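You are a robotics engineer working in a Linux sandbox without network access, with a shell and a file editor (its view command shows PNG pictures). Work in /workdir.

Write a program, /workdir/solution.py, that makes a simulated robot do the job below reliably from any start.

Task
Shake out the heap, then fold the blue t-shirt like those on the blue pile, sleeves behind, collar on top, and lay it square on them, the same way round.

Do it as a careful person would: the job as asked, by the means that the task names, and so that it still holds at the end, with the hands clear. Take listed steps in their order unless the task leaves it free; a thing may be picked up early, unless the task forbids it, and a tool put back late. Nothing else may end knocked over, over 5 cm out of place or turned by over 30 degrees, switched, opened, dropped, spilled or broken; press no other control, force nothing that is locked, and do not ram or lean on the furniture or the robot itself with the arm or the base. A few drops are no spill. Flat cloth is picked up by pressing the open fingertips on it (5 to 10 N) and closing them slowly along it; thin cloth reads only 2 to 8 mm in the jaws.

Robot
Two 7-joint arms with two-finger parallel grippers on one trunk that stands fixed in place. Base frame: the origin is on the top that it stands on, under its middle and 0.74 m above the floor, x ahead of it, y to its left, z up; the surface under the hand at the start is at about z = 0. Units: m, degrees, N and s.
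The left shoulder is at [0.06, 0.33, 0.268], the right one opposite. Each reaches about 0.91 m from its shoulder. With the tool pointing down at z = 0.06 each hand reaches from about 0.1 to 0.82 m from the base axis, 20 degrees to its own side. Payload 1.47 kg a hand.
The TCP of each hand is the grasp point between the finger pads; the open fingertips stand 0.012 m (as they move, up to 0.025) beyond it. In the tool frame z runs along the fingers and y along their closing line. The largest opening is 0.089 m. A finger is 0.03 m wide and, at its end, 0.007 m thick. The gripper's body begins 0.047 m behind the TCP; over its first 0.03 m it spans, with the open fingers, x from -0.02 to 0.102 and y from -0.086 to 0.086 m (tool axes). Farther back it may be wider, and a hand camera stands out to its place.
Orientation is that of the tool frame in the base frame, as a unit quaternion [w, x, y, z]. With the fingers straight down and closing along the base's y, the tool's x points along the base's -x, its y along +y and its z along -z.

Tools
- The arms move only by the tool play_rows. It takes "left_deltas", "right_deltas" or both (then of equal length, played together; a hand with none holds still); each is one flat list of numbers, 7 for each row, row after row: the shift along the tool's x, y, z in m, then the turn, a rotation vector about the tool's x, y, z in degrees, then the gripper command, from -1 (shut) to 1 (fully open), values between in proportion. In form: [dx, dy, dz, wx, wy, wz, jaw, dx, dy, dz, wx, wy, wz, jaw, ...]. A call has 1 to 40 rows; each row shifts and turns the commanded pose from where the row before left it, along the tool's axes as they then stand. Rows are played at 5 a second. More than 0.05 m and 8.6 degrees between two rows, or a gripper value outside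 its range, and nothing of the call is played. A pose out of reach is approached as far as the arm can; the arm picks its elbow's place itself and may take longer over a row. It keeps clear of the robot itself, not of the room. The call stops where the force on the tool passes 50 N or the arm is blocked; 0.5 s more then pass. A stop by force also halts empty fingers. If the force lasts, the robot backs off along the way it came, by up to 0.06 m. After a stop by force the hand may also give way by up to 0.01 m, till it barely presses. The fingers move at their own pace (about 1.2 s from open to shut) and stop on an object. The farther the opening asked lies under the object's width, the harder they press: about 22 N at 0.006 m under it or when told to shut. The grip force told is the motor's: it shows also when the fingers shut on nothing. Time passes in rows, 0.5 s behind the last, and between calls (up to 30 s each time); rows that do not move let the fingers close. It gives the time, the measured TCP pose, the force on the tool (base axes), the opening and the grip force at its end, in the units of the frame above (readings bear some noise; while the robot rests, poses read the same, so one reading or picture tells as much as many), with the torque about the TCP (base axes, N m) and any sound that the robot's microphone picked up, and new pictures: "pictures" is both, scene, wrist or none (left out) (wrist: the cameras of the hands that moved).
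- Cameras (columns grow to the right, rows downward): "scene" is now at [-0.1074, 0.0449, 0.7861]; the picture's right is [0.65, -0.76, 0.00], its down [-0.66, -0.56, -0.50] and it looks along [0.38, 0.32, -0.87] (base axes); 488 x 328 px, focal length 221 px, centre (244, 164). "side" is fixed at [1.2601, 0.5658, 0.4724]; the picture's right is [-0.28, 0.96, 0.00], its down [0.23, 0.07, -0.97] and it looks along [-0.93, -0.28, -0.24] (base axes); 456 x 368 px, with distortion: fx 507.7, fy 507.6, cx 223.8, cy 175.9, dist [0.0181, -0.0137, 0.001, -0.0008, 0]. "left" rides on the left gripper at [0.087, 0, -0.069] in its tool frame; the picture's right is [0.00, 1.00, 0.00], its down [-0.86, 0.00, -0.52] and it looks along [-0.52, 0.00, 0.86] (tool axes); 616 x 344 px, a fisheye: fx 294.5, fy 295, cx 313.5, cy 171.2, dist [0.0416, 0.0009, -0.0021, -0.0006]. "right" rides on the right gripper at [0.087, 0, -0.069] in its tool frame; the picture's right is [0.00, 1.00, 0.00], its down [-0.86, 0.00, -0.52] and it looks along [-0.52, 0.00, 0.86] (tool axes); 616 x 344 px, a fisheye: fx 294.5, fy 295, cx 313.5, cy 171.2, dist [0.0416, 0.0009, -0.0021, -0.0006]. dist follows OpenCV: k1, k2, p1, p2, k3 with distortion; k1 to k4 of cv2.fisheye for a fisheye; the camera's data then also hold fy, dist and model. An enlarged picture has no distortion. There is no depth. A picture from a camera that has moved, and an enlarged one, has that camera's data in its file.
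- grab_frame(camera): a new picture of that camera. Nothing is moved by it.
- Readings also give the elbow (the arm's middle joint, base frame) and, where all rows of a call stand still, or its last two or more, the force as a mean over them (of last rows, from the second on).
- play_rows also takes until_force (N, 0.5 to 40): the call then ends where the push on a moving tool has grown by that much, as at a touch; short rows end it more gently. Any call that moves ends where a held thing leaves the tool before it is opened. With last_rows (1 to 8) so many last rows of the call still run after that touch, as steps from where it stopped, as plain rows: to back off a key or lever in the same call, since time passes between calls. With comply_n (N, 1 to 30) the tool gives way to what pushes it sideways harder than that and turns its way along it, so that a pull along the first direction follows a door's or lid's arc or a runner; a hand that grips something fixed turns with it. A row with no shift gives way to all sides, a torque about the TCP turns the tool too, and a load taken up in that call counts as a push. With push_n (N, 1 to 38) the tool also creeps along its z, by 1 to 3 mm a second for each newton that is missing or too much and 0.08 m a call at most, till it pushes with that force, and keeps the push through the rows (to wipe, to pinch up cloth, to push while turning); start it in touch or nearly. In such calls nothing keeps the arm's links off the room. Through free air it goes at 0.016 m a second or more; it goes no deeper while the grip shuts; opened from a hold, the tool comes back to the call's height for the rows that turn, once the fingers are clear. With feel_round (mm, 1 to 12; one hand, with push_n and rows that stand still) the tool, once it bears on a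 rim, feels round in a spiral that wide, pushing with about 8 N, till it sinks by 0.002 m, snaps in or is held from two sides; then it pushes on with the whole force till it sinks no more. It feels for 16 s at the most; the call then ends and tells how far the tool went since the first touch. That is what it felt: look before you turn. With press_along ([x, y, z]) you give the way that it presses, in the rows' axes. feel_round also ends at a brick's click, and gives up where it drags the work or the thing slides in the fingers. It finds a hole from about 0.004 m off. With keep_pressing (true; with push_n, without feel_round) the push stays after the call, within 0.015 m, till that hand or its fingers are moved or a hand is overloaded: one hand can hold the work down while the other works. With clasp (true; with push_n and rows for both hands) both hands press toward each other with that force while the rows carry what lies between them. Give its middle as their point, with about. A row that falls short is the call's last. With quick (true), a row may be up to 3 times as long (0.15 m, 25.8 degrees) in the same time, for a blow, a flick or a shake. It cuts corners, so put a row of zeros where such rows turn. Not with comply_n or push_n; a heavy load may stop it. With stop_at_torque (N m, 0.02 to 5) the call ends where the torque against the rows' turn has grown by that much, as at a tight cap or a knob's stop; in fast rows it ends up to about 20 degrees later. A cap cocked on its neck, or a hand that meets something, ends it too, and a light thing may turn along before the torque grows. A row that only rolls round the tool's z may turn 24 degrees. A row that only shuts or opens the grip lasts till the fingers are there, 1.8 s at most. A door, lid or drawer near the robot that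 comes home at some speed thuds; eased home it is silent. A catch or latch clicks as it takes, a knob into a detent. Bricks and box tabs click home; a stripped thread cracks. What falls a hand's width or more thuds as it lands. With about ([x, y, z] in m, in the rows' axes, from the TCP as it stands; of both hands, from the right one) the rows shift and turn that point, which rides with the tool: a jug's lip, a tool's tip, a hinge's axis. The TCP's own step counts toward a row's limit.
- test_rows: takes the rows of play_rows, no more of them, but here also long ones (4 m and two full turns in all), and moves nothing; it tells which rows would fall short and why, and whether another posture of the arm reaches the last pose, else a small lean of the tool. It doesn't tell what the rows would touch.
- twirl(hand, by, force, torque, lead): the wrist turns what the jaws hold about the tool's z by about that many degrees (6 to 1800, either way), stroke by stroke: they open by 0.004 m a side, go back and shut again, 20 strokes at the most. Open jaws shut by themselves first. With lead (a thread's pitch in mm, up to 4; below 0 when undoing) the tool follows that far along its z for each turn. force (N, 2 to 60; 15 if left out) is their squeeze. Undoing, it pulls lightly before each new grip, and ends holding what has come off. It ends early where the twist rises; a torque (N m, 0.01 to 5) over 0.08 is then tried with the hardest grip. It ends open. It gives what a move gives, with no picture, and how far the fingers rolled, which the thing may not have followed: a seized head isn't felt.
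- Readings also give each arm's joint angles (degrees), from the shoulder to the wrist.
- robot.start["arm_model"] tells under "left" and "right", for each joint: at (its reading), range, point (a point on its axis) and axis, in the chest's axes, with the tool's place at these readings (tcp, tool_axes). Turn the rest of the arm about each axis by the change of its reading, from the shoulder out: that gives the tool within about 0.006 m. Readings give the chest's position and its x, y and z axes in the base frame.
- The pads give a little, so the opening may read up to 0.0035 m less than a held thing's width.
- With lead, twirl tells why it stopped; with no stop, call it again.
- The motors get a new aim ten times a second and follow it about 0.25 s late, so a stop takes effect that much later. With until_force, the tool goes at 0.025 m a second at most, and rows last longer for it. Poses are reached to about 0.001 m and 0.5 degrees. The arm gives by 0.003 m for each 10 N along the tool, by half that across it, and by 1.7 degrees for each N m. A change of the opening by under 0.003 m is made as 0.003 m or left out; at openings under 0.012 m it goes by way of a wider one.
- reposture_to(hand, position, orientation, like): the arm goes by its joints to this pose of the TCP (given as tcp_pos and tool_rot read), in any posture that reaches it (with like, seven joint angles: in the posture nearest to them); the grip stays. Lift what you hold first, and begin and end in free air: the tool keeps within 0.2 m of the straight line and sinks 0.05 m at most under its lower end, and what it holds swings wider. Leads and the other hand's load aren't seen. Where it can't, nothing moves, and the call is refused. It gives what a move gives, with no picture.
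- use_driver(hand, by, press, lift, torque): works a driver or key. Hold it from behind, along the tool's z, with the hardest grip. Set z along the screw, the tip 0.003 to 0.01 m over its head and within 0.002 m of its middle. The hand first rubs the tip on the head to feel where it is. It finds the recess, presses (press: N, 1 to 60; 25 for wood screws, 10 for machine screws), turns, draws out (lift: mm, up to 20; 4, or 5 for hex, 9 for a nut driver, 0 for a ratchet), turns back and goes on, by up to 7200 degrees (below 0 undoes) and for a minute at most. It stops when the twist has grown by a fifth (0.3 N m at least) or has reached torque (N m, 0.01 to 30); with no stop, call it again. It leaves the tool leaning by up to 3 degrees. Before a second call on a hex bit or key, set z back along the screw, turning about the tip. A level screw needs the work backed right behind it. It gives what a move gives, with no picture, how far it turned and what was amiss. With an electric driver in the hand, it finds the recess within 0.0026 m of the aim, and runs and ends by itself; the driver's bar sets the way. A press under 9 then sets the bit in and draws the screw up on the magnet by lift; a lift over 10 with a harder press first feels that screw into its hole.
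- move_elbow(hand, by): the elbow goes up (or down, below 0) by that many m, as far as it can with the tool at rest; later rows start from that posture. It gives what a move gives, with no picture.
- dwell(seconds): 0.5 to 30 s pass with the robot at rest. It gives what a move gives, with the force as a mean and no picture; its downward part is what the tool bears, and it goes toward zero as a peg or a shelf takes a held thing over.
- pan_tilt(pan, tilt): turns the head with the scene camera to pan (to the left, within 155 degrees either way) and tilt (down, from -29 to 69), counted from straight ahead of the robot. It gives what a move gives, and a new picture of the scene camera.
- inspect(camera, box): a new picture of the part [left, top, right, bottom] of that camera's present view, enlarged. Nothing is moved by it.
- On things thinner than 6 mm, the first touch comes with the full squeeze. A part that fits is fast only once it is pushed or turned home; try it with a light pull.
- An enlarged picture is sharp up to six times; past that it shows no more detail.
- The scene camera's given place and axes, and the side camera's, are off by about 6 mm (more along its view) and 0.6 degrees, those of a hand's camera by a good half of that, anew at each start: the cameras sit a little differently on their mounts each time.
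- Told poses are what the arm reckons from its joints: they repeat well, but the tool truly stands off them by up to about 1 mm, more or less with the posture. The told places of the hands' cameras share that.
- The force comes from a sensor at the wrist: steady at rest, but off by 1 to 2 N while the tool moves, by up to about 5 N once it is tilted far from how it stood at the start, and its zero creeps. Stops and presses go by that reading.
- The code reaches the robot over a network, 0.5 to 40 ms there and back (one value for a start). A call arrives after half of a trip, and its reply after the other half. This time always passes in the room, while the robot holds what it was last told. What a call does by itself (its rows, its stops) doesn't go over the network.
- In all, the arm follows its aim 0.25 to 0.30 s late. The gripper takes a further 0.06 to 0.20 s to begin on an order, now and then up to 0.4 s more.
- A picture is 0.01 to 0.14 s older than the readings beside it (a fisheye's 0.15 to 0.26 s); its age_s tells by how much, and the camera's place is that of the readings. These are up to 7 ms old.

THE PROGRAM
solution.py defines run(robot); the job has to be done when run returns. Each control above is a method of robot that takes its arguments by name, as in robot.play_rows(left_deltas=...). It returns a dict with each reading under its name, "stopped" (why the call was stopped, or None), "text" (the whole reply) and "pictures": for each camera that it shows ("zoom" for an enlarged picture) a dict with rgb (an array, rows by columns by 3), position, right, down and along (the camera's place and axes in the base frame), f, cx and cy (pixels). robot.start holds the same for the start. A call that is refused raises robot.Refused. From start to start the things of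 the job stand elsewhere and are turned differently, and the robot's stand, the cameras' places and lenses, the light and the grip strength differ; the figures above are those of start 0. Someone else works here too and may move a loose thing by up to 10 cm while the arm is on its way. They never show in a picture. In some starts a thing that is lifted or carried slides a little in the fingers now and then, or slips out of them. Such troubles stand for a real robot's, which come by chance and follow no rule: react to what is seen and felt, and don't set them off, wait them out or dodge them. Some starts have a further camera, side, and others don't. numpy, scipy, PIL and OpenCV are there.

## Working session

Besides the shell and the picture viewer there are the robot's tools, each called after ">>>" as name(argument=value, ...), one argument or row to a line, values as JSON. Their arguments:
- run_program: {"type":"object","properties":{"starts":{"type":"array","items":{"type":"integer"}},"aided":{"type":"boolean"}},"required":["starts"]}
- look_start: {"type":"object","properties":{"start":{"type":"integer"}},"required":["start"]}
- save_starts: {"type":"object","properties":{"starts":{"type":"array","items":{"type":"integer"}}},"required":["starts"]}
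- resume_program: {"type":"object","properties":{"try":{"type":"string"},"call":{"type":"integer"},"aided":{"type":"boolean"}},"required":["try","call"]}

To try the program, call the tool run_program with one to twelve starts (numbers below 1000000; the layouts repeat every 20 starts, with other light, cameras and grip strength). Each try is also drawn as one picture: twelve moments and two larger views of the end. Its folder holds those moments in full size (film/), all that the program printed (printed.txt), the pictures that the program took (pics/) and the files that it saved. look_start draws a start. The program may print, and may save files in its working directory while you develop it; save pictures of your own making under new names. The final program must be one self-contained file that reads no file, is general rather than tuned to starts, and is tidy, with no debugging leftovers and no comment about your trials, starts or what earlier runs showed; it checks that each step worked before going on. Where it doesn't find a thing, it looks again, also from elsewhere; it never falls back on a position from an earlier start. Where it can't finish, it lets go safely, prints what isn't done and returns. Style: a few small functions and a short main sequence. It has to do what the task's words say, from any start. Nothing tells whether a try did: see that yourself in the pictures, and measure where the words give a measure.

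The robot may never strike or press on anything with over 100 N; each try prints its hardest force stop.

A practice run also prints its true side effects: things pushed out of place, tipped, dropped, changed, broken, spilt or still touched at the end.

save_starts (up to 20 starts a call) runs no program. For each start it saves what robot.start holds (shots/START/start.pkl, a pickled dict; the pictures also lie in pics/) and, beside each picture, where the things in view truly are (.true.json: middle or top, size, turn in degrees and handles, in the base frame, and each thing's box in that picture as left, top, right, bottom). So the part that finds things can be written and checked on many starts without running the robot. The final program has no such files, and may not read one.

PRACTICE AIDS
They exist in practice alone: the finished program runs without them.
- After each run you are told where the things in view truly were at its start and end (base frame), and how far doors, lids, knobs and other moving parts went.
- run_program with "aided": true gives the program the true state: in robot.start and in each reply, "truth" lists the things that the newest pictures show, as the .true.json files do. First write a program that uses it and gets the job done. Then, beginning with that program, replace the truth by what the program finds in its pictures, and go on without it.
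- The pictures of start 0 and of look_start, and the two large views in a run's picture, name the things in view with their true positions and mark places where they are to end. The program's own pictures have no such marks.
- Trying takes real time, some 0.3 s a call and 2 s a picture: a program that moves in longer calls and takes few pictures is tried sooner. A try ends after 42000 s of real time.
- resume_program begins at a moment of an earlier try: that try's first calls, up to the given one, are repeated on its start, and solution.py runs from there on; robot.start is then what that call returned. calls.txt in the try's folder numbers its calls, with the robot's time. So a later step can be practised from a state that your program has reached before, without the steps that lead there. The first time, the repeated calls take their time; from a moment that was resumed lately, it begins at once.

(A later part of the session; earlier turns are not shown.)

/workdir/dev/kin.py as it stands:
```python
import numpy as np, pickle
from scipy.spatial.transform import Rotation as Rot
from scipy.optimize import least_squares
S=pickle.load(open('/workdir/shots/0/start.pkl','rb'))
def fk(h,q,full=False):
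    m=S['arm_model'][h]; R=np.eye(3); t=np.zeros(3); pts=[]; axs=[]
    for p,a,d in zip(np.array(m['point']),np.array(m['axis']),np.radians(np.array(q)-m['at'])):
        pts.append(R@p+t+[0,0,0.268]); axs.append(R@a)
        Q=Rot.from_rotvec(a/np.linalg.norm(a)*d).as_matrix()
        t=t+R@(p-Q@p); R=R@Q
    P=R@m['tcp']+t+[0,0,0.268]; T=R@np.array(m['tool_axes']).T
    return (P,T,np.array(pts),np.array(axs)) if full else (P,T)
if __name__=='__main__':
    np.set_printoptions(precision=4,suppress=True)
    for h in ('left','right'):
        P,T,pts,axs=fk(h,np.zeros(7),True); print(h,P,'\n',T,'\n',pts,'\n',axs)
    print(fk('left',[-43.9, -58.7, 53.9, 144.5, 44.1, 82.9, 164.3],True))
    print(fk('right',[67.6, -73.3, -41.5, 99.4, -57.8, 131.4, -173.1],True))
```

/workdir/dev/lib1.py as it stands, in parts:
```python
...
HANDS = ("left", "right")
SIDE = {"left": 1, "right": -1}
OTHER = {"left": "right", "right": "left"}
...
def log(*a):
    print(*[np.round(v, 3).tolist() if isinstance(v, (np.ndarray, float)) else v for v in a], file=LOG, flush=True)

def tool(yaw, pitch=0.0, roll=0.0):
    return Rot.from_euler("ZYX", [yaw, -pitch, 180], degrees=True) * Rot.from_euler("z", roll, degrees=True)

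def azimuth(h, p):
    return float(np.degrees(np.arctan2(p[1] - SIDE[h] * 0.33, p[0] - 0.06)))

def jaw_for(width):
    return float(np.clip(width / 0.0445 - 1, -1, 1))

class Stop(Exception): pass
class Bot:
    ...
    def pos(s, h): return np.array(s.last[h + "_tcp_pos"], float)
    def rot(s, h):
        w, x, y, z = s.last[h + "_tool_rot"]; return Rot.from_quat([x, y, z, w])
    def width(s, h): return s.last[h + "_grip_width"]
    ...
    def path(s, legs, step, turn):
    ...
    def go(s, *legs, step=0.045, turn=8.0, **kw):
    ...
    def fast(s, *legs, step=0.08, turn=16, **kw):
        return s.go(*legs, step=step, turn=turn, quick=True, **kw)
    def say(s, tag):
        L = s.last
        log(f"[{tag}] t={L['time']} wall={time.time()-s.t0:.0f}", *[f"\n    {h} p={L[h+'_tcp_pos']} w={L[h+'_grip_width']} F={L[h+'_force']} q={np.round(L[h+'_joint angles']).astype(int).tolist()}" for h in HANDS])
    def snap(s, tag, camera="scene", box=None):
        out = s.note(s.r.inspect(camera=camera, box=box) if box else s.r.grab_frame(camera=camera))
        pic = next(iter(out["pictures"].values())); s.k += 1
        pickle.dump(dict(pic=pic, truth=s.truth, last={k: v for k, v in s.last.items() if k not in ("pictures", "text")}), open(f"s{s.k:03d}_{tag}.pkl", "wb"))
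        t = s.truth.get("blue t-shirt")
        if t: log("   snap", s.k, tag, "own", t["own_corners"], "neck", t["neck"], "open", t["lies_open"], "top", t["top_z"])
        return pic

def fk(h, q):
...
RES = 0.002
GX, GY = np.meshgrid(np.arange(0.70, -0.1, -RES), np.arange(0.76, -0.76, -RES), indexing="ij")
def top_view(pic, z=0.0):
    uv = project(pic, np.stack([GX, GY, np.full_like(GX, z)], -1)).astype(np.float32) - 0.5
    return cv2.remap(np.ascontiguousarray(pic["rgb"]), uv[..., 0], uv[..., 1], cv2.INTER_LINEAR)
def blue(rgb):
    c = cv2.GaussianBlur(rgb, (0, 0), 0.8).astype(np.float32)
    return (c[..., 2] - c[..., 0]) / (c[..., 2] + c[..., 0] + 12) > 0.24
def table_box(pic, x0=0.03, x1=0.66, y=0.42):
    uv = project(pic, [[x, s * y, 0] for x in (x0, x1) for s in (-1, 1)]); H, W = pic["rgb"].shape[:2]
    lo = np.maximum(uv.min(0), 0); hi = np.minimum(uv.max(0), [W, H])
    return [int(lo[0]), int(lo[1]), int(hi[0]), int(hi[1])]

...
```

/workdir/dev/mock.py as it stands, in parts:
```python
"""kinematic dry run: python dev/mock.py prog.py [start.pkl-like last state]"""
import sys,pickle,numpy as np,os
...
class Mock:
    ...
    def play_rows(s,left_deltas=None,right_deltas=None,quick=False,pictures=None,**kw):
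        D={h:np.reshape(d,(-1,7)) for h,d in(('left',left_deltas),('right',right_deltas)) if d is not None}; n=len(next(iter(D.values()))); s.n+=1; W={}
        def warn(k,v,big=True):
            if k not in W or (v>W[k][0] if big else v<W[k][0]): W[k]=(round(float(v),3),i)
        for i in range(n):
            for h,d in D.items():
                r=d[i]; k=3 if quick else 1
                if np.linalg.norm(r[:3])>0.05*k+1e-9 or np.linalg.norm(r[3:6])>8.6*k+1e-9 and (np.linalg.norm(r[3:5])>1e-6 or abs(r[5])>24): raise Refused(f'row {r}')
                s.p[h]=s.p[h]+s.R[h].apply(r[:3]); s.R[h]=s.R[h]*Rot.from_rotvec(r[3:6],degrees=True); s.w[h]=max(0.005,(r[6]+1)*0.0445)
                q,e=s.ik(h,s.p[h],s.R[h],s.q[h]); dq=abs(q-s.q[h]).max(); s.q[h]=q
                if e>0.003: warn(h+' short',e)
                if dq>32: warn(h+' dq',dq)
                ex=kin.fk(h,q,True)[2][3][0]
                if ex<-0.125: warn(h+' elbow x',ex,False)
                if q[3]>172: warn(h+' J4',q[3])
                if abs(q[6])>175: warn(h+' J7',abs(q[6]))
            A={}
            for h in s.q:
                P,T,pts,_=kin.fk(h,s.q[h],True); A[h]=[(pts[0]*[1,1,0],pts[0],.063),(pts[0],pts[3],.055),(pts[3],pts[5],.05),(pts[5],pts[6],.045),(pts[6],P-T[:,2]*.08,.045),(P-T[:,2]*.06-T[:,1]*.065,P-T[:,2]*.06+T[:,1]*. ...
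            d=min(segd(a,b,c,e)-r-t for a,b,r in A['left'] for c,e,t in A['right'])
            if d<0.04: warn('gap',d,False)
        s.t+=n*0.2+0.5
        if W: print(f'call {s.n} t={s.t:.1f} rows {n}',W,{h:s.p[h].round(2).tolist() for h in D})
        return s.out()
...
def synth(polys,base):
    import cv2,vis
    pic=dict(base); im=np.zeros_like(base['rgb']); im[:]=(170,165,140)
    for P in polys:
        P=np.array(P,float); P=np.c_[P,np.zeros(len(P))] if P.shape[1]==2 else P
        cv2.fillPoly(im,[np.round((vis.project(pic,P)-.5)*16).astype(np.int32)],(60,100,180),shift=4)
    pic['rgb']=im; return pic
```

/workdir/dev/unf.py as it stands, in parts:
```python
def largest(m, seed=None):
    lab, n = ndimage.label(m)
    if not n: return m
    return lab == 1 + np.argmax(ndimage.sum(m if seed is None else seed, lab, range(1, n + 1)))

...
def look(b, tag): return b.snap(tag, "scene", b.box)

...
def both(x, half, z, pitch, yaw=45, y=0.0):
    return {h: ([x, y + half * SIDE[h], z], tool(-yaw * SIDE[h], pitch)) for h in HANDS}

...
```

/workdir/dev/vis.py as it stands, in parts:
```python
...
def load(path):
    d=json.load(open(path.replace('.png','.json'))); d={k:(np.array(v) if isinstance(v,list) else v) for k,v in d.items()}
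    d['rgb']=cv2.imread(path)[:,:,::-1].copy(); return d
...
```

View /workdir/v/m.png

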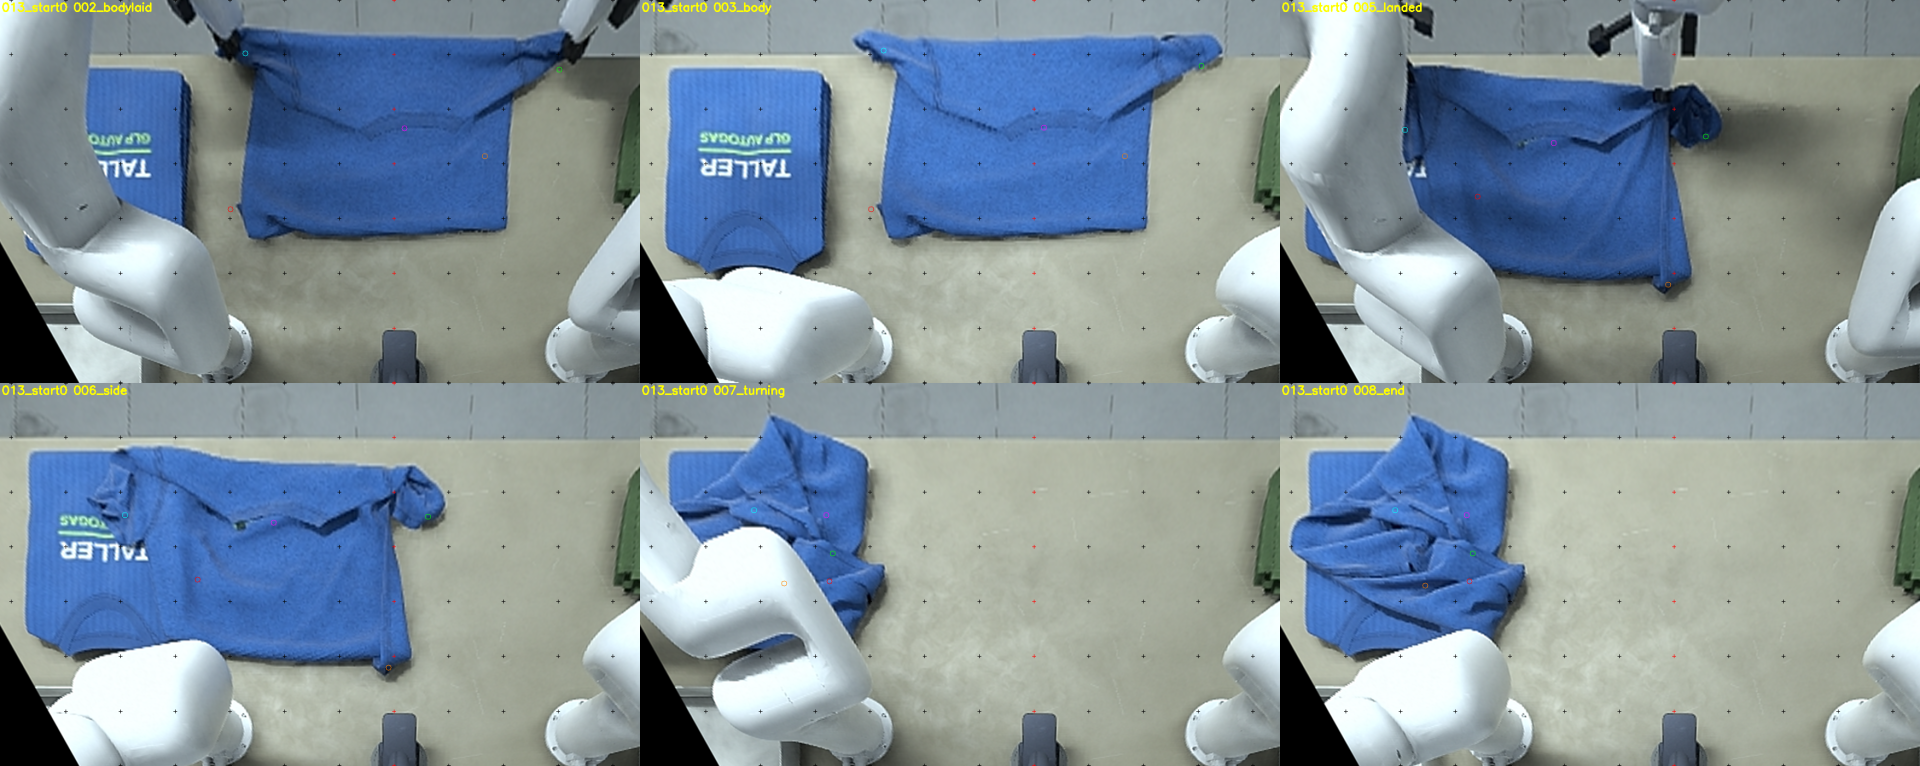

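```bash
cd /workdir
python - <<'E'
import sys; sys.path.insert(0,'/workdir/dev'); import kin, numpy as np
for j4 in (150,160,165,170,175,180):
    P,T,pts,_=kin.fk('left',[0,0,0,j4,0,20,0],True); print(j4, np.linalg.norm(pts[5]-pts[1]).round(3), (pts[5]-pts[1]).round(3))
E
cat > dev/packet.py <<'E'
TIP = 0.0245
def wrist_reach(h, p, R):
    z = R.apply([0, 0, 1]); d = p - 0.2467 * z - [0.06, 0.33 * SIDE[h], 0.268]; a = d @ z
    return np.hypot(a, np.linalg.norm(d - a * z) - 0.076)

def tilt(lean):
    return Rot.from_rotvec([lean[1], -lean[0], 0], degrees=True)

def at(h, p, yaw, lean=(0, 0), width=None):
    p = np.array(p, float); az = np.radians(azimuth(h, p)); out = np.array([np.cos(az), np.sin(az)]); best = None
    for extra in sorted(range(-45, 81), key=abs):
        R = tilt(np.add(lean, extra * out)) * tool(yaw); q = p - TIP * R.apply([0, 0, 1]); r = wrist_reach(h, q, R)
        miss = max(r - 0.632, 0.155 - r)
        if best is None or miss < best[0]: best = (miss, q, R)
        if miss < 0: break
    return (*best[1:], None if width is None else jaw_for(width))

def tip(b, h): return b.pos(h) + TIP * b.rot(h).apply([0, 0, 1])

class Frame:
    def __init__(s, origin, yaw):
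        s.o = np.array([*origin, 0.0]); s.yaw = yaw; s.R = Rot.from_euler("z", yaw, degrees=True).as_matrix()
    def world(s, u, v, z): return s.o + np.stack(np.broadcast_arrays(u, v, z), -1) @ s.R.T
    def local(s, p): return (p - s.o) @ s.R

def travel(b, goals):
    """Legs to the goals that bow round each hand's own shoulder."""
    mid = {}
    for h, (p, R, *jaw) in goals.items():
        axis = np.array([0.06, 0.33 * SIDE[h]]); a, c = b.pos(h), np.array(p, float); m = (a + c) / 2
        m[:2] = axis + (m[:2] - axis) * (np.linalg.norm(a[:2] - axis) + np.linalg.norm(c[:2] - axis)) / 2 / np.linalg.norm(m[:2] - axis)
        mid[h] = (m, b.rot(h) * Rot.from_rotvec((b.rot(h).inv() * R).as_rotvec() / 2), *jaw)
    return dict(mid, step=0.1, turn=20), dict(goals, step=0.08, turn=20)

def nip(b, spots, width=0.04, above=0.09):
    """spots: hand -> (xy, yaw[, lean])"""
    for attempt in range(2):
        def over(dz):
            poses = {}
            for h, (xy, yaw, *lean) in spots.items():
                q, R, jaw = at(h, [*xy, dz], yaw, *lean, width=width)
                poses[h] = (q + [0, 0, 0.013 * abs(R.apply([1, 0, 0])[2]) + 0.4 * width * abs(R.apply([0, 1, 0])[2])], R, jaw)
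            return poses
        b.fast(*travel(b, over(above)), dict(over(0.035), step=0.04), dict(over(0.008), step=0.02))
        for k in range(3):
            try:
                b.go(over(0), {h: (None, None, -1) for h in spots}); break
            except Stop as e:
                if "left the tool" not in str(e): raise
        b.say("nipped")
        spots = {h: s for h, s in spots.items() if b.width(h) < 0.001}; width += 0.02; above = 0.04
        if not spots: return
        b.go({h: (b.pos(h) + [0, 0, 0.03],) for h in spots})
    raise Stop("nothing in the jaws")

def let_go(b, hands, width=0.045, rise=0.12):
    b.go({h: (None, None, jaw_for(width)) for h in hands})
    back = {h: b.pos(h) - 0.04 * b.rot(h).apply([0, 0, 1]) for h in hands}
    b.fast(dict({h: (p,) for h, p in back.items()}, step=0.02), {h: (p + [0, 0, rise - 0.04],) for h, p in back.items()})

def aside(b, hands=HANDS, wide=False):
    b.fast(*travel(b, {h: ([0.15, 0.68, 0.33], tool(45)) if h == "left" and wide else ([0.42, 0.45 * SIDE[h], 0.33], tool(-15 * SIDE[h])) for h in hands}))

def points(m): return np.c_[GX[m], GY[m]]
def cloth(pic, y_max=0.335, z=0.004):
    m = blue(top_view(pic, z)) & (GX < 0.66) & (GY < y_max) & (GY > -0.5)
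    return ndimage.binary_fill_holes(largest(ndimage.binary_opening(m, iterations=1)))

def pair(x, half, z, yaw, y=0.0, n=1, lean=0):
    return dict({h: at(h, [x, y + half * SIDE[h], z], yaw * SIDE[h], (lean, 0)) for h in HANDS}, n=n)

def lay_body(b):
    half = min((b.pos("left") - b.pos("right"))[1] / 2, 0.30); z = 0.2
    b.fast(dict(both(0.58, half, 0.50, 40), n=5), dict(both(0.60, half, 0.38, 25), n=3), pair(0.42, half, 0.25, -45, n=4), pair(0.26, half, z, -45, n=4), pair(0.26, half, z, -45))
    for k in range(3):
        P = points(cloth(look(b, "pull"))); far = max(P[abs(P[:, 1] - y) < 0.02, 0].max() for y in (-0.15, 0.15)); log("far", far)
        if far < 0.592: break
        z += 0.03; b.go(pair(0.26, half, z, -45))
    b.fast(pair(0.215, half - 0.02, 0.12, -45, n=3), pair(0.19, 0.24, 0.03, -45, n=3)); look(b, "bodylaid"); let_go(b, HANDS, 0.06); aside(b)

def take_sides(b, below=0.28):
    P = points(cloth(look(b, "body"))); c = {h: P[np.argmax(P @ [1, 0.6 * SIDE[h]])] for h in HANDS}
    u = c["left"] - c["right"]; span = np.linalg.norm(u); u /= span; n = np.array([-u[1], u[0]]); a = np.degrees(np.arctan2(-n[1], -n[0])); log("hem", c["left"], c["right"], span)
    if span < 0.42: raise Stop("hem")
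    spots = {}
    for h in HANDS:
        D = P - c[h]; side = (D[abs(D @ n - below + 0.04) < 0.01] @ u * SIDE[h]).max()
        spots[h] = (c[h] + below * n + (side - 0.014) * u * SIDE[h], a - 90 * SIDE[h])
    nip(b, spots)
    return np.linalg.norm(tip(b, "left") - tip(b, "right")) / 2

Y0 = -0.02
def lay_doubled(b, half):
    P = lambda x, z, n=1: pair(x, half, z, -90, Y0, n)
    b.fast({h: (b.pos(h) + [0, 0, 0.1],) for h in HANDS}, P(0.42, 0.46), step=0.07)
    b.fast(P(0.42, 0.39), P(0.42, 0.51), P(0.42, 0.39), P(0.42, 0.51), P(0.42, 0.45, 3), step=0.13); b.snap("doubled"); b.say("doubled")
    b.fast(P(0.64, 0.40, 5), P(0.65, 0.26, 3), P(0.45, 0.13, 5), P(0.30, 0.04, 4), P(0.245, 0.008, 3))
    let_go(b, HANDS); aside(b)

def collar(m):
    far = np.where(m.any(0), np.where(m, GX, -9).max(0), np.nan); k = int(0.07 / RES)
    notch = np.minimum(np.roll(far, k) - far, np.roll(far, -k) - far); notch[~(notch < 0.06)] = -1
    c = np.argmax(notch + 0.5 * np.nan_to_num(far, nan=-9)); tips = []
    for j in (c - k, c + k):
        w = np.arange(j - 12, j + 13); w = w[far[w] >= np.nanmax(far[w]) - 0.0021]; tips.append([far[w].max(), GY[0, w].mean()])
    return np.array(tips)

def edge_at(P, x, s): return s * (s * P[abs(P[:, 0] - x) < 0.008, 1]).max()
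def near_at(P, y): return P[abs(P[:, 1] - y) < 0.012, 0].min()

def fold_side(b, h, P, top, centre):
    s = SIDE[h]; o = OTHER[h]; x = {h: near_at(P, centre + 0.19 * s) + 0.03, o: top[0] - 0.17}
    y = {g: edge_at(P, x[g], s) - 0.012 * s for g in HANDS}; line = {h: centre + 0.148 * s, o: (top[1] + centre) / 2 + 0.148 * s}
    yaw = {h: -180 * s, o: 0}; yaw[h] = 0; apart = {h: 12, o: -10}; log("side", h, x, y, line)
    nip(b, {g: ((x[g], y[g]), yaw[g], (apart[g], 0)) for g in HANDS}); legs = []
    for a in np.linspace(0, np.pi, 10)[1:]:
        t = (1 - np.cos(a)) / 2
        legs.append({g: at(g, [x[g], y[g] + 2 * (line[g] - y[g]) * t, 0.024 * t + 0.6 * abs(line[g] - y[g]) * np.sin(a)], yaw[g], (apart[g], s * 25 * t)) for g in HANDS})
    b.go(*legs); look(b, "over"); let_go(b, HANDS, 0.04); aside(b)

def fold_sides(b):
    m = cloth(look(b, "flat")); P = points(m); top = collar(m).mean(0); x = near_at(P, top[1]); centre = (edge_at(P, x + 0.04, 1) + edge_at(P, x + 0.04, -1)) / 2
    log("collar", collar(m), "near", x, "centre", centre)
    fold_side(b, "right", P, top, centre); fold_side(b, "left", points(cloth(look(b, "one"))), top, centre)

def place(b, F):
    m = cloth(look(b, "packet")); P = points(m); x = near_at(P, P[:, 1].mean()); ys = {h: edge_at(P, x + 0.05, SIDE[h]) - 0.035 * SIDE[h] for h in HANDS}
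    length = collar(m)[:, 0].mean() - x; log("packet", x, ys, length)
    lean = {"left": (0, 0), "right": (0, 20)}
    nip(b, {h: ((near_at(P, ys[h]) + 0.012, ys[h]), 90, lean[h]) for h in HANDS}, 0.05)
    half = np.linalg.norm((tip(b, "left") - tip(b, "right"))[:2]) / 2
    def Q(u, v, z, n=1, back=0): return dict({h: at(h, F.world(u, v + half * SIDE[h], z), F.yaw + 90, np.add(lean[h], (-back * (h == "left"), 0))) for h in HANDS}, n=n)
    v = (ys["left"] + ys["right"]) / 2 - F.o[1]
    b.fast({h: (b.pos(h) + [0.02, 0, 0.08],) for h in HANDS}, Q(0.26, v, 0.42, 7), Q(0.26, v, 0.44, 2)); b.snap("hanging")
    b.fast(Q(0.22, 0.143, 0.46, 10), Q(0.22, 0.143, 0.46, 3)); b.snap("hanging"); b.say("hanging")
    b.fast(Q(0.02, 0.143, 0.45, 5), Q(0.01, 0.143, 0.40, 2), Q(0.17, 0.143, 0.27, 5), Q(0.30, 0.143, 0.13, 5, 15), Q(0.355, 0.143, 0.06, 4, 30)); b.say("placed"); look(b, "placed")
    let_go(b, HANDS, 0.04); aside(b, wide=True)
E
cat > dev/e10.py <<'E'
def run(robot):
    b = Bot(robot); b.box = table_box(b.snap("first"), x0=0.12, x1=0.68, y=0.55)
    try: main(b, robot)
    except (Stop, robot.Refused) as e: log("ABORT", e); b.say("abort")

def pile_frame(b):
    t = b.truth["folded blue t-shirt"]; F = Frame(t["centre"][:2], t["yaw"] - 90); log("pile", t)
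    return Frame(F.world(-0.186, -0.143, 0)[:2], F.yaw)

def main(b, robot):
    lay_body(b); half = take_sides(b); lay_doubled(b, half); fold_sides(b); place(b, pile_frame(b))
    look(b, "end"); b.fast(*travel(b, {"left": ([0.30, 0.52, 0.33], tool(0, 25))})); b.snap("above", "left"); b.say("end")
E
cat dev/lib1.py dev/unf.py dev/packet.py dev/e10.py > solution.py
cat > dev/t10.py <<'E'
import sys,pickle,os,glob,numpy as np
sys.path.insert(0,'/workdir/dev'); import mock
os.chdir('/tmp')
L=lambda k:pickle.load(open(glob.glob(f'/workdir/runs/011_start0/s{k:03d}*')[0],'rb'))
G={}; exec(open('/workdir/solution.py').read(),G); base=L(1)['pic']
for cx,cy,yaw in ((0.365,0.52,0),(0.351,0.483,7),(0.385,0.543,-3),(0.37,0.543,7)):
    print('pile',cx,cy,yaw); F=G['Frame']((cx,cy),yaw); F=G['Frame'](F.world(-0.186,-0.143,0)[:2],yaw); G['pile_frame']=lambda b:F
    def shirt(l,r):
        h=[(0.024,0),(0.018,0.04),(0,0.072),(0.045,0.14),(0.07,0.2),(0.19,0.33),(0.27,0.27),(0.26,0.232),(0.37,0.232)]
        return [[(0.605-u,v-0.02) for u,v in [(u,min(v,l)) for u,v in h]+[(u,-min(v,r)) for u,v in h[::-1]]]]
    def pics(m):
        tag=sys._getframe(3).f_locals.get('tag')
        if tag in('body','pull'): return mock.synth([[(0.18,0.23),(0.18,-0.23),(0.58,-0.23),(0.58,0.23)]],base)
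        return mock.synth(shirt(*{'one':(1,.14),'packet':(.14,.14)}.get(tag,(1,1))),base)
    m=mock.Mock(L(1)['last'],pics); G['run'](m); print('end',m.t)
print(''.join(l for l in open('log.txt') if 'ABORT' in l))
E
python dev/t10.py
```

```text
150 0.293 [0.291 0.    0.035]
160 0.243 [ 0.243  0.    -0.002]
165 0.217 [ 0.216  0.    -0.018]
170 0.191 [ 0.188  0.    -0.031]
175 0.165 [ 0.16   0.    -0.041]
180 0.139 [ 0.13   0.    -0.049]
pile 0.365 0.52 0
call 1 t=58.8 rows 17 {'left dq': (39.421, 0), 'left elbow x': (-0.162, 16), 'right elbow x': (-0.162, 16)} {'left': [0.26, 0.3, 0.22], 'right': [0.26, -0.3, 0.22]}
call 2 t=60.5 rows 6 {'left elbow x': (-0.182, 2), 'right elbow x': (-0.182, 2), 'left J4': (178.108, 4), 'right J4': (178.102, 4)} {'left': [0.19, 0.24, 0.05], 'right': [0.19, -0.24, 0.05]}
call 3 t=61.2 rows 1 {'left J4': (176.676, 0), 'right J4': (176.67, 0)} {'left': [0.19, 0.24, 0.05], 'right': [0.19, -0.24, 0.05]}
call 4 t=62.3 rows 3 {'left J4': (174.558, 0), 'right J4': (174.552, 0)} {'left': [0.2, 0.23, 0.17], 'right': [0.2, -0.23, 0.17]}
call 9 t=70.8 rows 7 {'left dq': (34.1, 1), 'right dq': (33.373, 1)} {'left': [0.42, 0.2, 0.47], 'right': [0.42, -0.24, 0.47]}
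call 10 t=75.3 rows 20 {'right J4': (176.641, 19), 'left J4': (176.396, 19)} {'left': [0.25, 0.2, 0.03], 'right': [0.25, -0.24, 0.03]}
call 11 t=76.0 rows 1 {'left J4': (176.396, 0), 'right J4': (176.641, 0)} {'left': [0.25, 0.2, 0.03], 'right': [0.25, -0.24, 0.03]}
call 12 t=77.1 rows 3 {'left J4': (175.782, 0), 'right J4': (175.659, 0)} {'left': [0.25, 0.2, 0.15], 'right': [0.25, -0.23, 0.15]}
call 14 t=81.9 rows 14 {'right J4': (176.723, 10), 'gap': (0.021, 8)} {'left': [0.43, -0.32, 0.04], 'right': [0.26, -0.24, 0.03]}
call 15 t=82.8 rows 2 {'right J4': (176.181, 0)} {'left': [0.43, -0.32, 0.03], 'right': [0.26, -0.24, 0.03]}
call 16 t=86.1 rows 14 {'right J4': (176.079, 0)} {'left': [0.44, -0.0, 0.05], 'right': [0.26, -0.09, 0.05]}
call 20 t=93.1 rows 14 {'left J4': (176.816, 10), 'gap': (0.031, 8)} {'left': [0.26, 0.2, 0.03], 'right': [0.43, 0.28, 0.04]}
call 21 t=94.0 rows 2 {'left J4': (176.142, 0)} {'left': [0.26, 0.2, 0.03], 'right': [0.43, 0.28, 0.03]}
call 22 t=97.3 rows 14 {'left J4': (175.968, 1)} {'left': [0.26, 0.05, 0.05], 'right': [0.44, -0.04, 0.05]}
call 26 t=103.7 rows 11 {'right J4': (174.992, 7)} {'left': [0.24, 0.09, 0.03], 'right': [0.25, -0.13, 0.04]}
call 27 t=104.6 rows 2 {'right J4': (172.22, 0)} {'left': [0.24, 0.09, 0.02], 'right': [0.25, -0.13, 0.03]}
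call 28 t=107.3 rows 11 {'right J4': (173.166, 0)} {'left': [0.44, 0.09, 0.46], 'right': [0.44, -0.14, 0.46]}
call 30 t=115.1 rows 21 {'gap': (0.032, 6)} {'left': [0.55, 0.63, 0.08], 'right': [0.53, 0.4, 0.07]}
call 33 t=119.6 rows 11 {'left dq': (41.278, 0)} {'left': [0.15, 0.68, 0.33], 'right': [0.42, -0.45, 0.33]}
end 120.90000000000002
pile 0.351 0.483 7
call 1 t=58.8 rows 17 {'left dq': (39.421, 0), 'left elbow x': (-0.162, 16), 'right elbow x': (-0.162, 16)} {'left': [0.26, 0.3, 0.22], 'right': [0.26, -0.3, 0.22]}
call 2 t=60.5 rows 6 {'left elbow x': (-0.182, 2), 'right elbow x': (-0.182, 2), 'left J4': (178.108, 4), 'right J4': (178.102, 4)} {'left': [0.19, 0.24, 0.05], 'right': [0.19, -0.24, 0.05]}
call 3 t=61.2 rows 1 {'left J4': (176.676, 0), 'right J4': (176.67, 0)} {'left': [0.19, 0.24, 0.05], 'right': [0.19, -0.24, 0.05]}
call 4 t=62.3 rows 3 {'left J4': (174.558, 0), 'right J4': (174.552, 0)} {'left': [0.2, 0.23, 0.17], 'right': [0.2, -0.23, 0.17]}
call 9 t=70.8 rows 7 {'left dq': (34.1, 1), 'right dq': (33.373, 1)} {'left': [0.42, 0.2, 0.47], 'right': [0.42, -0.24, 0.47]}
call 10 t=75.3 rows 20 {'right J4': (176.641, 19), 'left J4': (176.396, 19)} {'left': [0.25, 0.2, 0.03], 'right': [0.25, -0.24, 0.03]}
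call 11 t=76.0 rows 1 {'left J4': (176.396, 0), 'right J4': (176.641, 0)} {'left': [0.25, 0.2, 0.03], 'right': [0.25, -0.24, 0.03]}
call 12 t=77.1 rows 3 {'left J4': (175.782, 0), 'right J4': (175.659, 0)} {'left': [0.25, 0.2, 0.15], 'right': [0.25, -0.23, 0.15]}
call 14 t=81.9 rows 14 {'right J4': (176.723, 10), 'gap': (0.021, 8)} {'left': [0.43, -0.32, 0.04], 'right': [0.26, -0.24, 0.03]}
call 15 t=82.8 rows 2 {'right J4': (176.181, 0)} {'left': [0.43, -0.32, 0.03], 'right': [0.26, -0.24, 0.03]}
call 16 t=86.1 rows 14 {'right J4': (176.079, 0)} {'left': [0.44, -0.0, 0.05], 'right': [0.26, -0.09, 0.05]}
call 20 t=93.1 rows 14 {'left J4': (176.816, 10), 'gap': (0.031, 8)} {'left': [0.26, 0.2, 0.03], 'right': [0.43, 0.28, 0.04]}
call 21 t=94.0 rows 2 {'left J4': (176.142, 0)} {'left': [0.26, 0.2, 0.03], 'right': [0.43, 0.28, 0.03]}
call 22 t=97.3 rows 14 {'left J4': (175.968, 1)} {'left': [0.26, 0.05, 0.05], 'right': [0.44, -0.04, 0.05]}
call 26 t=103.7 rows 11 {'right J4': (174.992, 7)} {'left': [0.24, 0.09, 0.03], 'right': [0.25, -0.13, 0.04]}
call 27 t=104.6 rows 2 {'right J4': (172.22, 0)} {'left': [0.24, 0.09, 0.02], 'right': [0.25, -0.13, 0.03]}
call 28 t=107.3 rows 11 {'right J4': (173.166, 0)} {'left': [0.47, 0.12, 0.46], 'right': [0.5, -0.1, 0.46]}
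end 120.90000000000002
pile 0.385 0.543 -3
call 1 t=58.8 rows 17 {'left dq': (39.421, 0), 'left elbow x': (-0.162, 16), 'right elbow x': (-0.162, 16)} {'left': [0.26, 0.3, 0.22], 'right': [0.26, -0.3, 0.22]}
call 2 t=60.5 rows 6 {'left elbow x': (-0.182, 2), 'right elbow x': (-0.182, 2), 'left J4': (178.108, 4), 'right J4': (178.102, 4)} {'left': [0.19, 0.24, 0.05], 'right': [0.19, -0.24, 0.05]}
call 3 t=61.2 rows 1 {'left J4': (176.676, 0), 'right J4': (176.67, 0)} {'left': [0.19, 0.24, 0.05], 'right': [0.19, -0.24, 0.05]}
call 4 t=62.3 rows 3 {'left J4': (174.558, 0), 'right J4': (174.552, 0)} {'left': [0.2, 0.23, 0.17], 'right': [0.2, -0.23, 0.17]}
call 9 t=70.8 rows 7 {'left dq': (34.1, 1), 'right dq': (33.373, 1)} {'left': [0.42, 0.2, 0.47], 'right': [0.42, -0.24, 0.47]}
call 10 t=75.3 rows 20 {'right J4': (176.641, 19), 'left J4': (176.396, 19)} {'left': [0.25, 0.2, 0.03], 'right': [0.25, -0.24, 0.03]}
call 11 t=76.0 rows 1 {'left J4': (176.396, 0), 'right J4': (176.641, 0)} {'left': [0.25, 0.2, 0.03], 'right': [0.25, -0.24, 0.03]}
call 12 t=77.1 rows 3 {'left J4': (175.782, 0), 'right J4': (175.659, 0)} {'left': [0.25, 0.2, 0.15], 'right': [0.25, -0.23, 0.15]}
call 14 t=81.9 rows 14 {'right J4': (176.723, 10), 'gap': (0.021, 8)} {'left': [0.43, -0.32, 0.04], 'right': [0.26, -0.24, 0.03]}
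call 15 t=82.8 rows 2 {'right J4': (176.181, 0)} {'left': [0.43, -0.32, 0.03], 'right': [0.26, -0.24, 0.03]}
call 16 t=86.1 rows 14 {'right J4': (176.079, 0)} {'left': [0.44, -0.0, 0.05], 'right': [0.26, -0.09, 0.05]}
call 20 t=93.1 rows 14 {'left J4': (176.816, 10), 'gap': (0.031, 8)} {'left': [0.26, 0.2, 0.03], 'right': [0.43, 0.28, 0.04]}
call 21 t=94.0 rows 2 {'left J4': (176.142, 0)} {'left': [0.26, 0.2, 0.03], 'right': [0.43, 0.28, 0.03]}
call 22 t=97.3 rows 14 {'left J4': (175.968, 1)} {'left': [0.26, 0.05, 0.05], 'right': [0.44, -0.04, 0.05]}
call 26 t=103.7 rows 11 {'right J4': (174.992, 7)} {'left': [0.24, 0.09, 0.03], 'right': [0.25, -0.13, 0.04]}
call 27 t=104.6 rows 2 {'right J4': (172.22, 0)} {'left': [0.24, 0.09, 0.02], 'right': [0.25, -0.13, 0.03]}
call 28 t=107.3 rows 11 {'right J4': (173.166, 0)} {'left': [0.43, 0.07, 0.46], 'right': [0.42, -0.15, 0.46]}
call 30 t=115.1 rows 21 {'gap': (0.038, 5), 'right dq': (57.067, 18), 'right J7': (190.346, 20)} {'left': [0.57, 0.64, 0.08], 'right': [0.54, 0.41, 0.06]}
call 31 t=115.8 rows 1 {'right J7': (190.323, 0)} {'left': [0.57, 0.64, 0.08], 'right': [0.54, 0.41, 0.06]}
call 32 t=116.9 rows 3 {'right J7': (194.131, 1), 'left short': (0.013, 2)} {'left': [0.59, 0.64, 0.2], 'right': [0.52, 0.37, 0.14]}
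call 33 t=119.6 rows 11 {'left dq': (35.424, 0), 'right J7': (188.721, 0), 'right dq': (89.07, 3)} {'left': [0.15, 0.68, 0.33], 'right': [0.42, -0.45, 0.33]}
end 120.90000000000002
pile 0.37 0.543 7
call 1 t=58.8 rows 17 {'left dq': (39.421, 0), 'left elbow x': (-0.162, 16), 'right elbow x': (-0.162, 16)} {'left': [0.26, 0.3, 0.22], 'right': [0.26, -0.3, 0.22]}
call 2 t=60.5 rows 6 {'left elbow x': (-0.182, 2), 'right elbow x': (-0.182, 2), 'left J4': (178.108, 4), 'right J4': (178.102, 4)} {'left': [0.19, 0.24, 0.05], 'right': [0.19, -0.24, 0.05]}
call 3 t=61.2 rows 1 {'left J4': (176.676, 0), 'right J4': (176.67, 0)} {'left': [0.19, 0.24, 0.05], 'right': [0.19, -0.24, 0.05]}
call 4 t=62.3 rows 3 {'left J4': (174.558, 0), 'right J4': (174.552, 0)} {'left': [0.2, 0.23, 0.17], 'right': [0.2, -0.23, 0.17]}
call 9 t=70.8 rows 7 {'left dq': (34.1, 1), 'right dq': (33.373, 1)} {'left': [0.42, 0.2, 0.47], 'right': [0.42, -0.24, 0.47]}
call 10 t=75.3 rows 20 {'right J4': (176.641, 19), 'left J4': (176.396, 19)} {'left': [0.25, 0.2, 0.03], 'right': [0.25, -0.24, 0.03]}
call 11 t=76.0 rows 1 {'left J4': (176.396, 0), 'right J4': (176.641, 0)} {'left': [0.25, 0.2, 0.03], 'right': [0.25, -0.24, 0.03]}
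call 12 t=77.1 rows 3 {'left J4': (175.782, 0), 'right J4': (175.659, 0)} {'left': [0.25, 0.2, 0.15], 'right': [0.25, -0.23, 0.15]}
call 14 t=81.9 rows 14 {'right J4': (176.723, 10), 'gap': (0.021, 8)} {'left': [0.43, -0.32, 0.04], 'right': [0.26, -0.24, 0.03]}
call 15 t=82.8 rows 2 {'right J4': (176.181, 0)} {'left': [0.43, -0.32, 0.03], 'right': [0.26, -0.24, 0.03]}
call 16 t=86.1 rows 14 {'right J4': (176.079, 0)} {'left': [0.44, -0.0, 0.05], 'right': [0.26, -0.09, 0.05]}
call 20 t=93.1 rows 14 {'left J4': (176.816, 10), 'gap': (0.031, 8)} {'left': [0.26, 0.2, 0.03], 'right': [0.43, 0.28, 0.04]}
call 21 t=94.0 rows 2 {'left J4': (176.142, 0)} {'left': [0.26, 0.2, 0.03], 'right': [0.43, 0.28, 0.03]}
call 22 t=97.3 rows 14 {'left J4': (175.968, 1)} {'left': [0.26, 0.05, 0.05], 'right': [0.44, -0.04, 0.05]}
call 26 t=103.7 rows 11 {'right J4': (174.992, 7)} {'left': [0.24, 0.09, 0.03], 'right': [0.25, -0.13, 0.04]}
call 27 t=104.6 rows 2 {'right J4': (172.22, 0)} {'left': [0.24, 0.09, 0.02], 'right': [0.25, -0.13, 0.03]}
call 28 t=107.3 rows 11 {'right J4': (173.166, 0)} {'left': [0.5, 0.12, 0.46], 'right': [0.52, -0.1, 0.46]}
call 30 t=115.1 rows 21 {'right dq': (101.277, 18), 'right short': (0.021, 20), 'right J7': (187.731, 20)} {'left': [0.54, 0.67, 0.08], 'right': [0.54, 0.44, 0.06]}
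call 31 t=115.8 rows 1 {'right short': (0.021, 0), 'right J7': (187.749, 0)} {'left': [0.54, 0.67, 0.08], 'right': [0.54, 0.44, 0.06]}
call 32 t=116.9 rows 3 {'right J7': (200.523, 1), 'left short': (0.01, 2)} {'left': [0.56, 0.67, 0.2], 'right': [0.52, 0.4, 0.14]}
call 33 t=119.6 rows 11 {'left dq': (37.095, 0), 'right J7': (213.522, 10)} {'left': [0.15, 0.68, 0.33], 'right': [0.42, -0.45, 0.33]}
end 120.90000000000002
```

```bash
cd /workdir && python - <<'E'
s=open('dev/packet.py').read()
s=s.replace("pair(0.42, half, 0.25, -45, n=4), pair(0.26, half, z, -45, n=4), pair(0.26, half, z, -45))","pair(0.42, half, 0.25, -45, n=4), pair(0.26, half, z, -45, n=4, lean=-25), pair(0.26, half, z, -45, lean=-25))")
s=s.replace("b.go(pair(0.26, half, z, -45))","b.go(pair(0.26, half, z, -45, lean=-25))")
s=s.replace("pair(0.215, half - 0.02, 0.12, -45, n=3), pair(0.19, 0.24, 0.03, -45, n=3)","pair(0.215, half - 0.02, 0.12, -45, n=3, lean=-30), pair(0.19, 0.24, 0.035, -45, n=3, lean=-25)")
s=s.replace("0.155 - r","0.165 - r")
open('dev/packet.py','w').write(s)
s=open('dev/mock.py').read()
s=s.replace("if q[3]>172","if q[3]>177").replace("if dq>32","if dq>42")
open('dev/mock.py','w').write(s)
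E
cat dev/lib1.py dev/unf.py dev/packet.py dev/e10.py > solution.py; python dev/t10.py | head -12
```

```text
pile 0.365 0.52 0
call 14 t=81.9 rows 14 {'gap': (0.018, 8)} {'left': [0.43, -0.32, 0.04], 'right': [0.26, -0.24, 0.03]}
call 15 t=82.8 rows 2 {'gap': (0.037, 0)} {'left': [0.43, -0.32, 0.03], 'right': [0.26, -0.24, 0.03]}
call 16 t=86.1 rows 14 {'gap': (0.038, 0)} {'left': [0.44, -0.0, 0.05], 'right': [0.26, -0.09, 0.05]}
call 20 t=93.1 rows 14 {'gap': (0.028, 8)} {'left': [0.26, 0.2, 0.03], 'right': [0.43, 0.28, 0.04]}
call 30 t=115.1 rows 21 {'gap': (0.032, 6)} {'left': [0.55, 0.63, 0.08], 'right': [0.53, 0.4, 0.07]}
end 120.90000000000002
pile 0.351 0.483 7
call 14 t=81.9 rows 14 {'gap': (0.018, 8)} {'left': [0.43, -0.32, 0.04], 'right': [0.26, -0.24, 0.03]}
call 15 t=82.8 rows 2 {'gap': (0.037, 0)} {'left': [0.43, -0.32, 0.03], 'right': [0.26, -0.24, 0.03]}
call 16 t=86.1 rows 14 {'gap': (0.038, 0)} {'left': [0.44, -0.0, 0.05], 'right': [0.26, -0.09, 0.05]}
call 20 t=93.1 rows 14 {'gap': (0.028, 8)} {'left': [0.26, 0.2, 0.03], 'right': [0.43, 0.28, 0.04]}
```

```bash
cd /workdir; ls; ls dev runs; wc -l dev/*.py solution.py
```

```text
dev
pics
runs
shots
solution.py
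start0
v
dev:
e1.py
e10.py
e2.py
e3.py
e4.py
e6.py
e7.py
e8.py
e9.py
fold.py
half.py
kin.py
lib0.py
lib1.py
mock.py
mont.py
orth.py
packet.py
sheet.py
summ.py
t10.py
t7.py
t8.py
t9.py
unf.py
vis.py
walls.py

runs:
002_start0
003_start0
004_start20
004_start21
004_start22
004_start23
004_start24
004_start25
004_start26
004_start27
004_start28
004_start29
004_start30
004_start31
005_start0
005_start1
005_start10
005_start11
005_start2
005_start3
005_start4
005_start5
005_start6
005_start7
005_start8
005_start9
007_start0
007_start1
007_start10
007_start12
007_start2
007_start20
007_start21
007_start3
007_start30
007_start32
007_start5
007_start7
008_start0
009_start1
010_start0
011_start0
012_start1
013_start0
   14 dev/e1.py
   12 dev/e10.py
   15 dev/e2.py
   18 dev/e3.py
   92 dev/e4.py
   51 dev/e6.py
   12 dev/e7.py
   23 dev/e8.py
   13 dev/e9.py
  106 dev/fold.py
  124 dev/half.py
   18 dev/kin.py
  103 dev/lib0.py
  143 dev/lib1.py
   64 dev/mock.py
   17 dev/mont.py
   18 dev/orth.py
  137 dev/packet.py
   13 dev/sheet.py
   16 dev/summ.py
   16 dev/t10.py
   16 dev/t7.py
   10 dev/t8.py
   18 dev/t9.py
   87 dev/unf.py
   21 dev/vis.py
   16 dev/walls.py
  379 solution.py
 1572 total
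```

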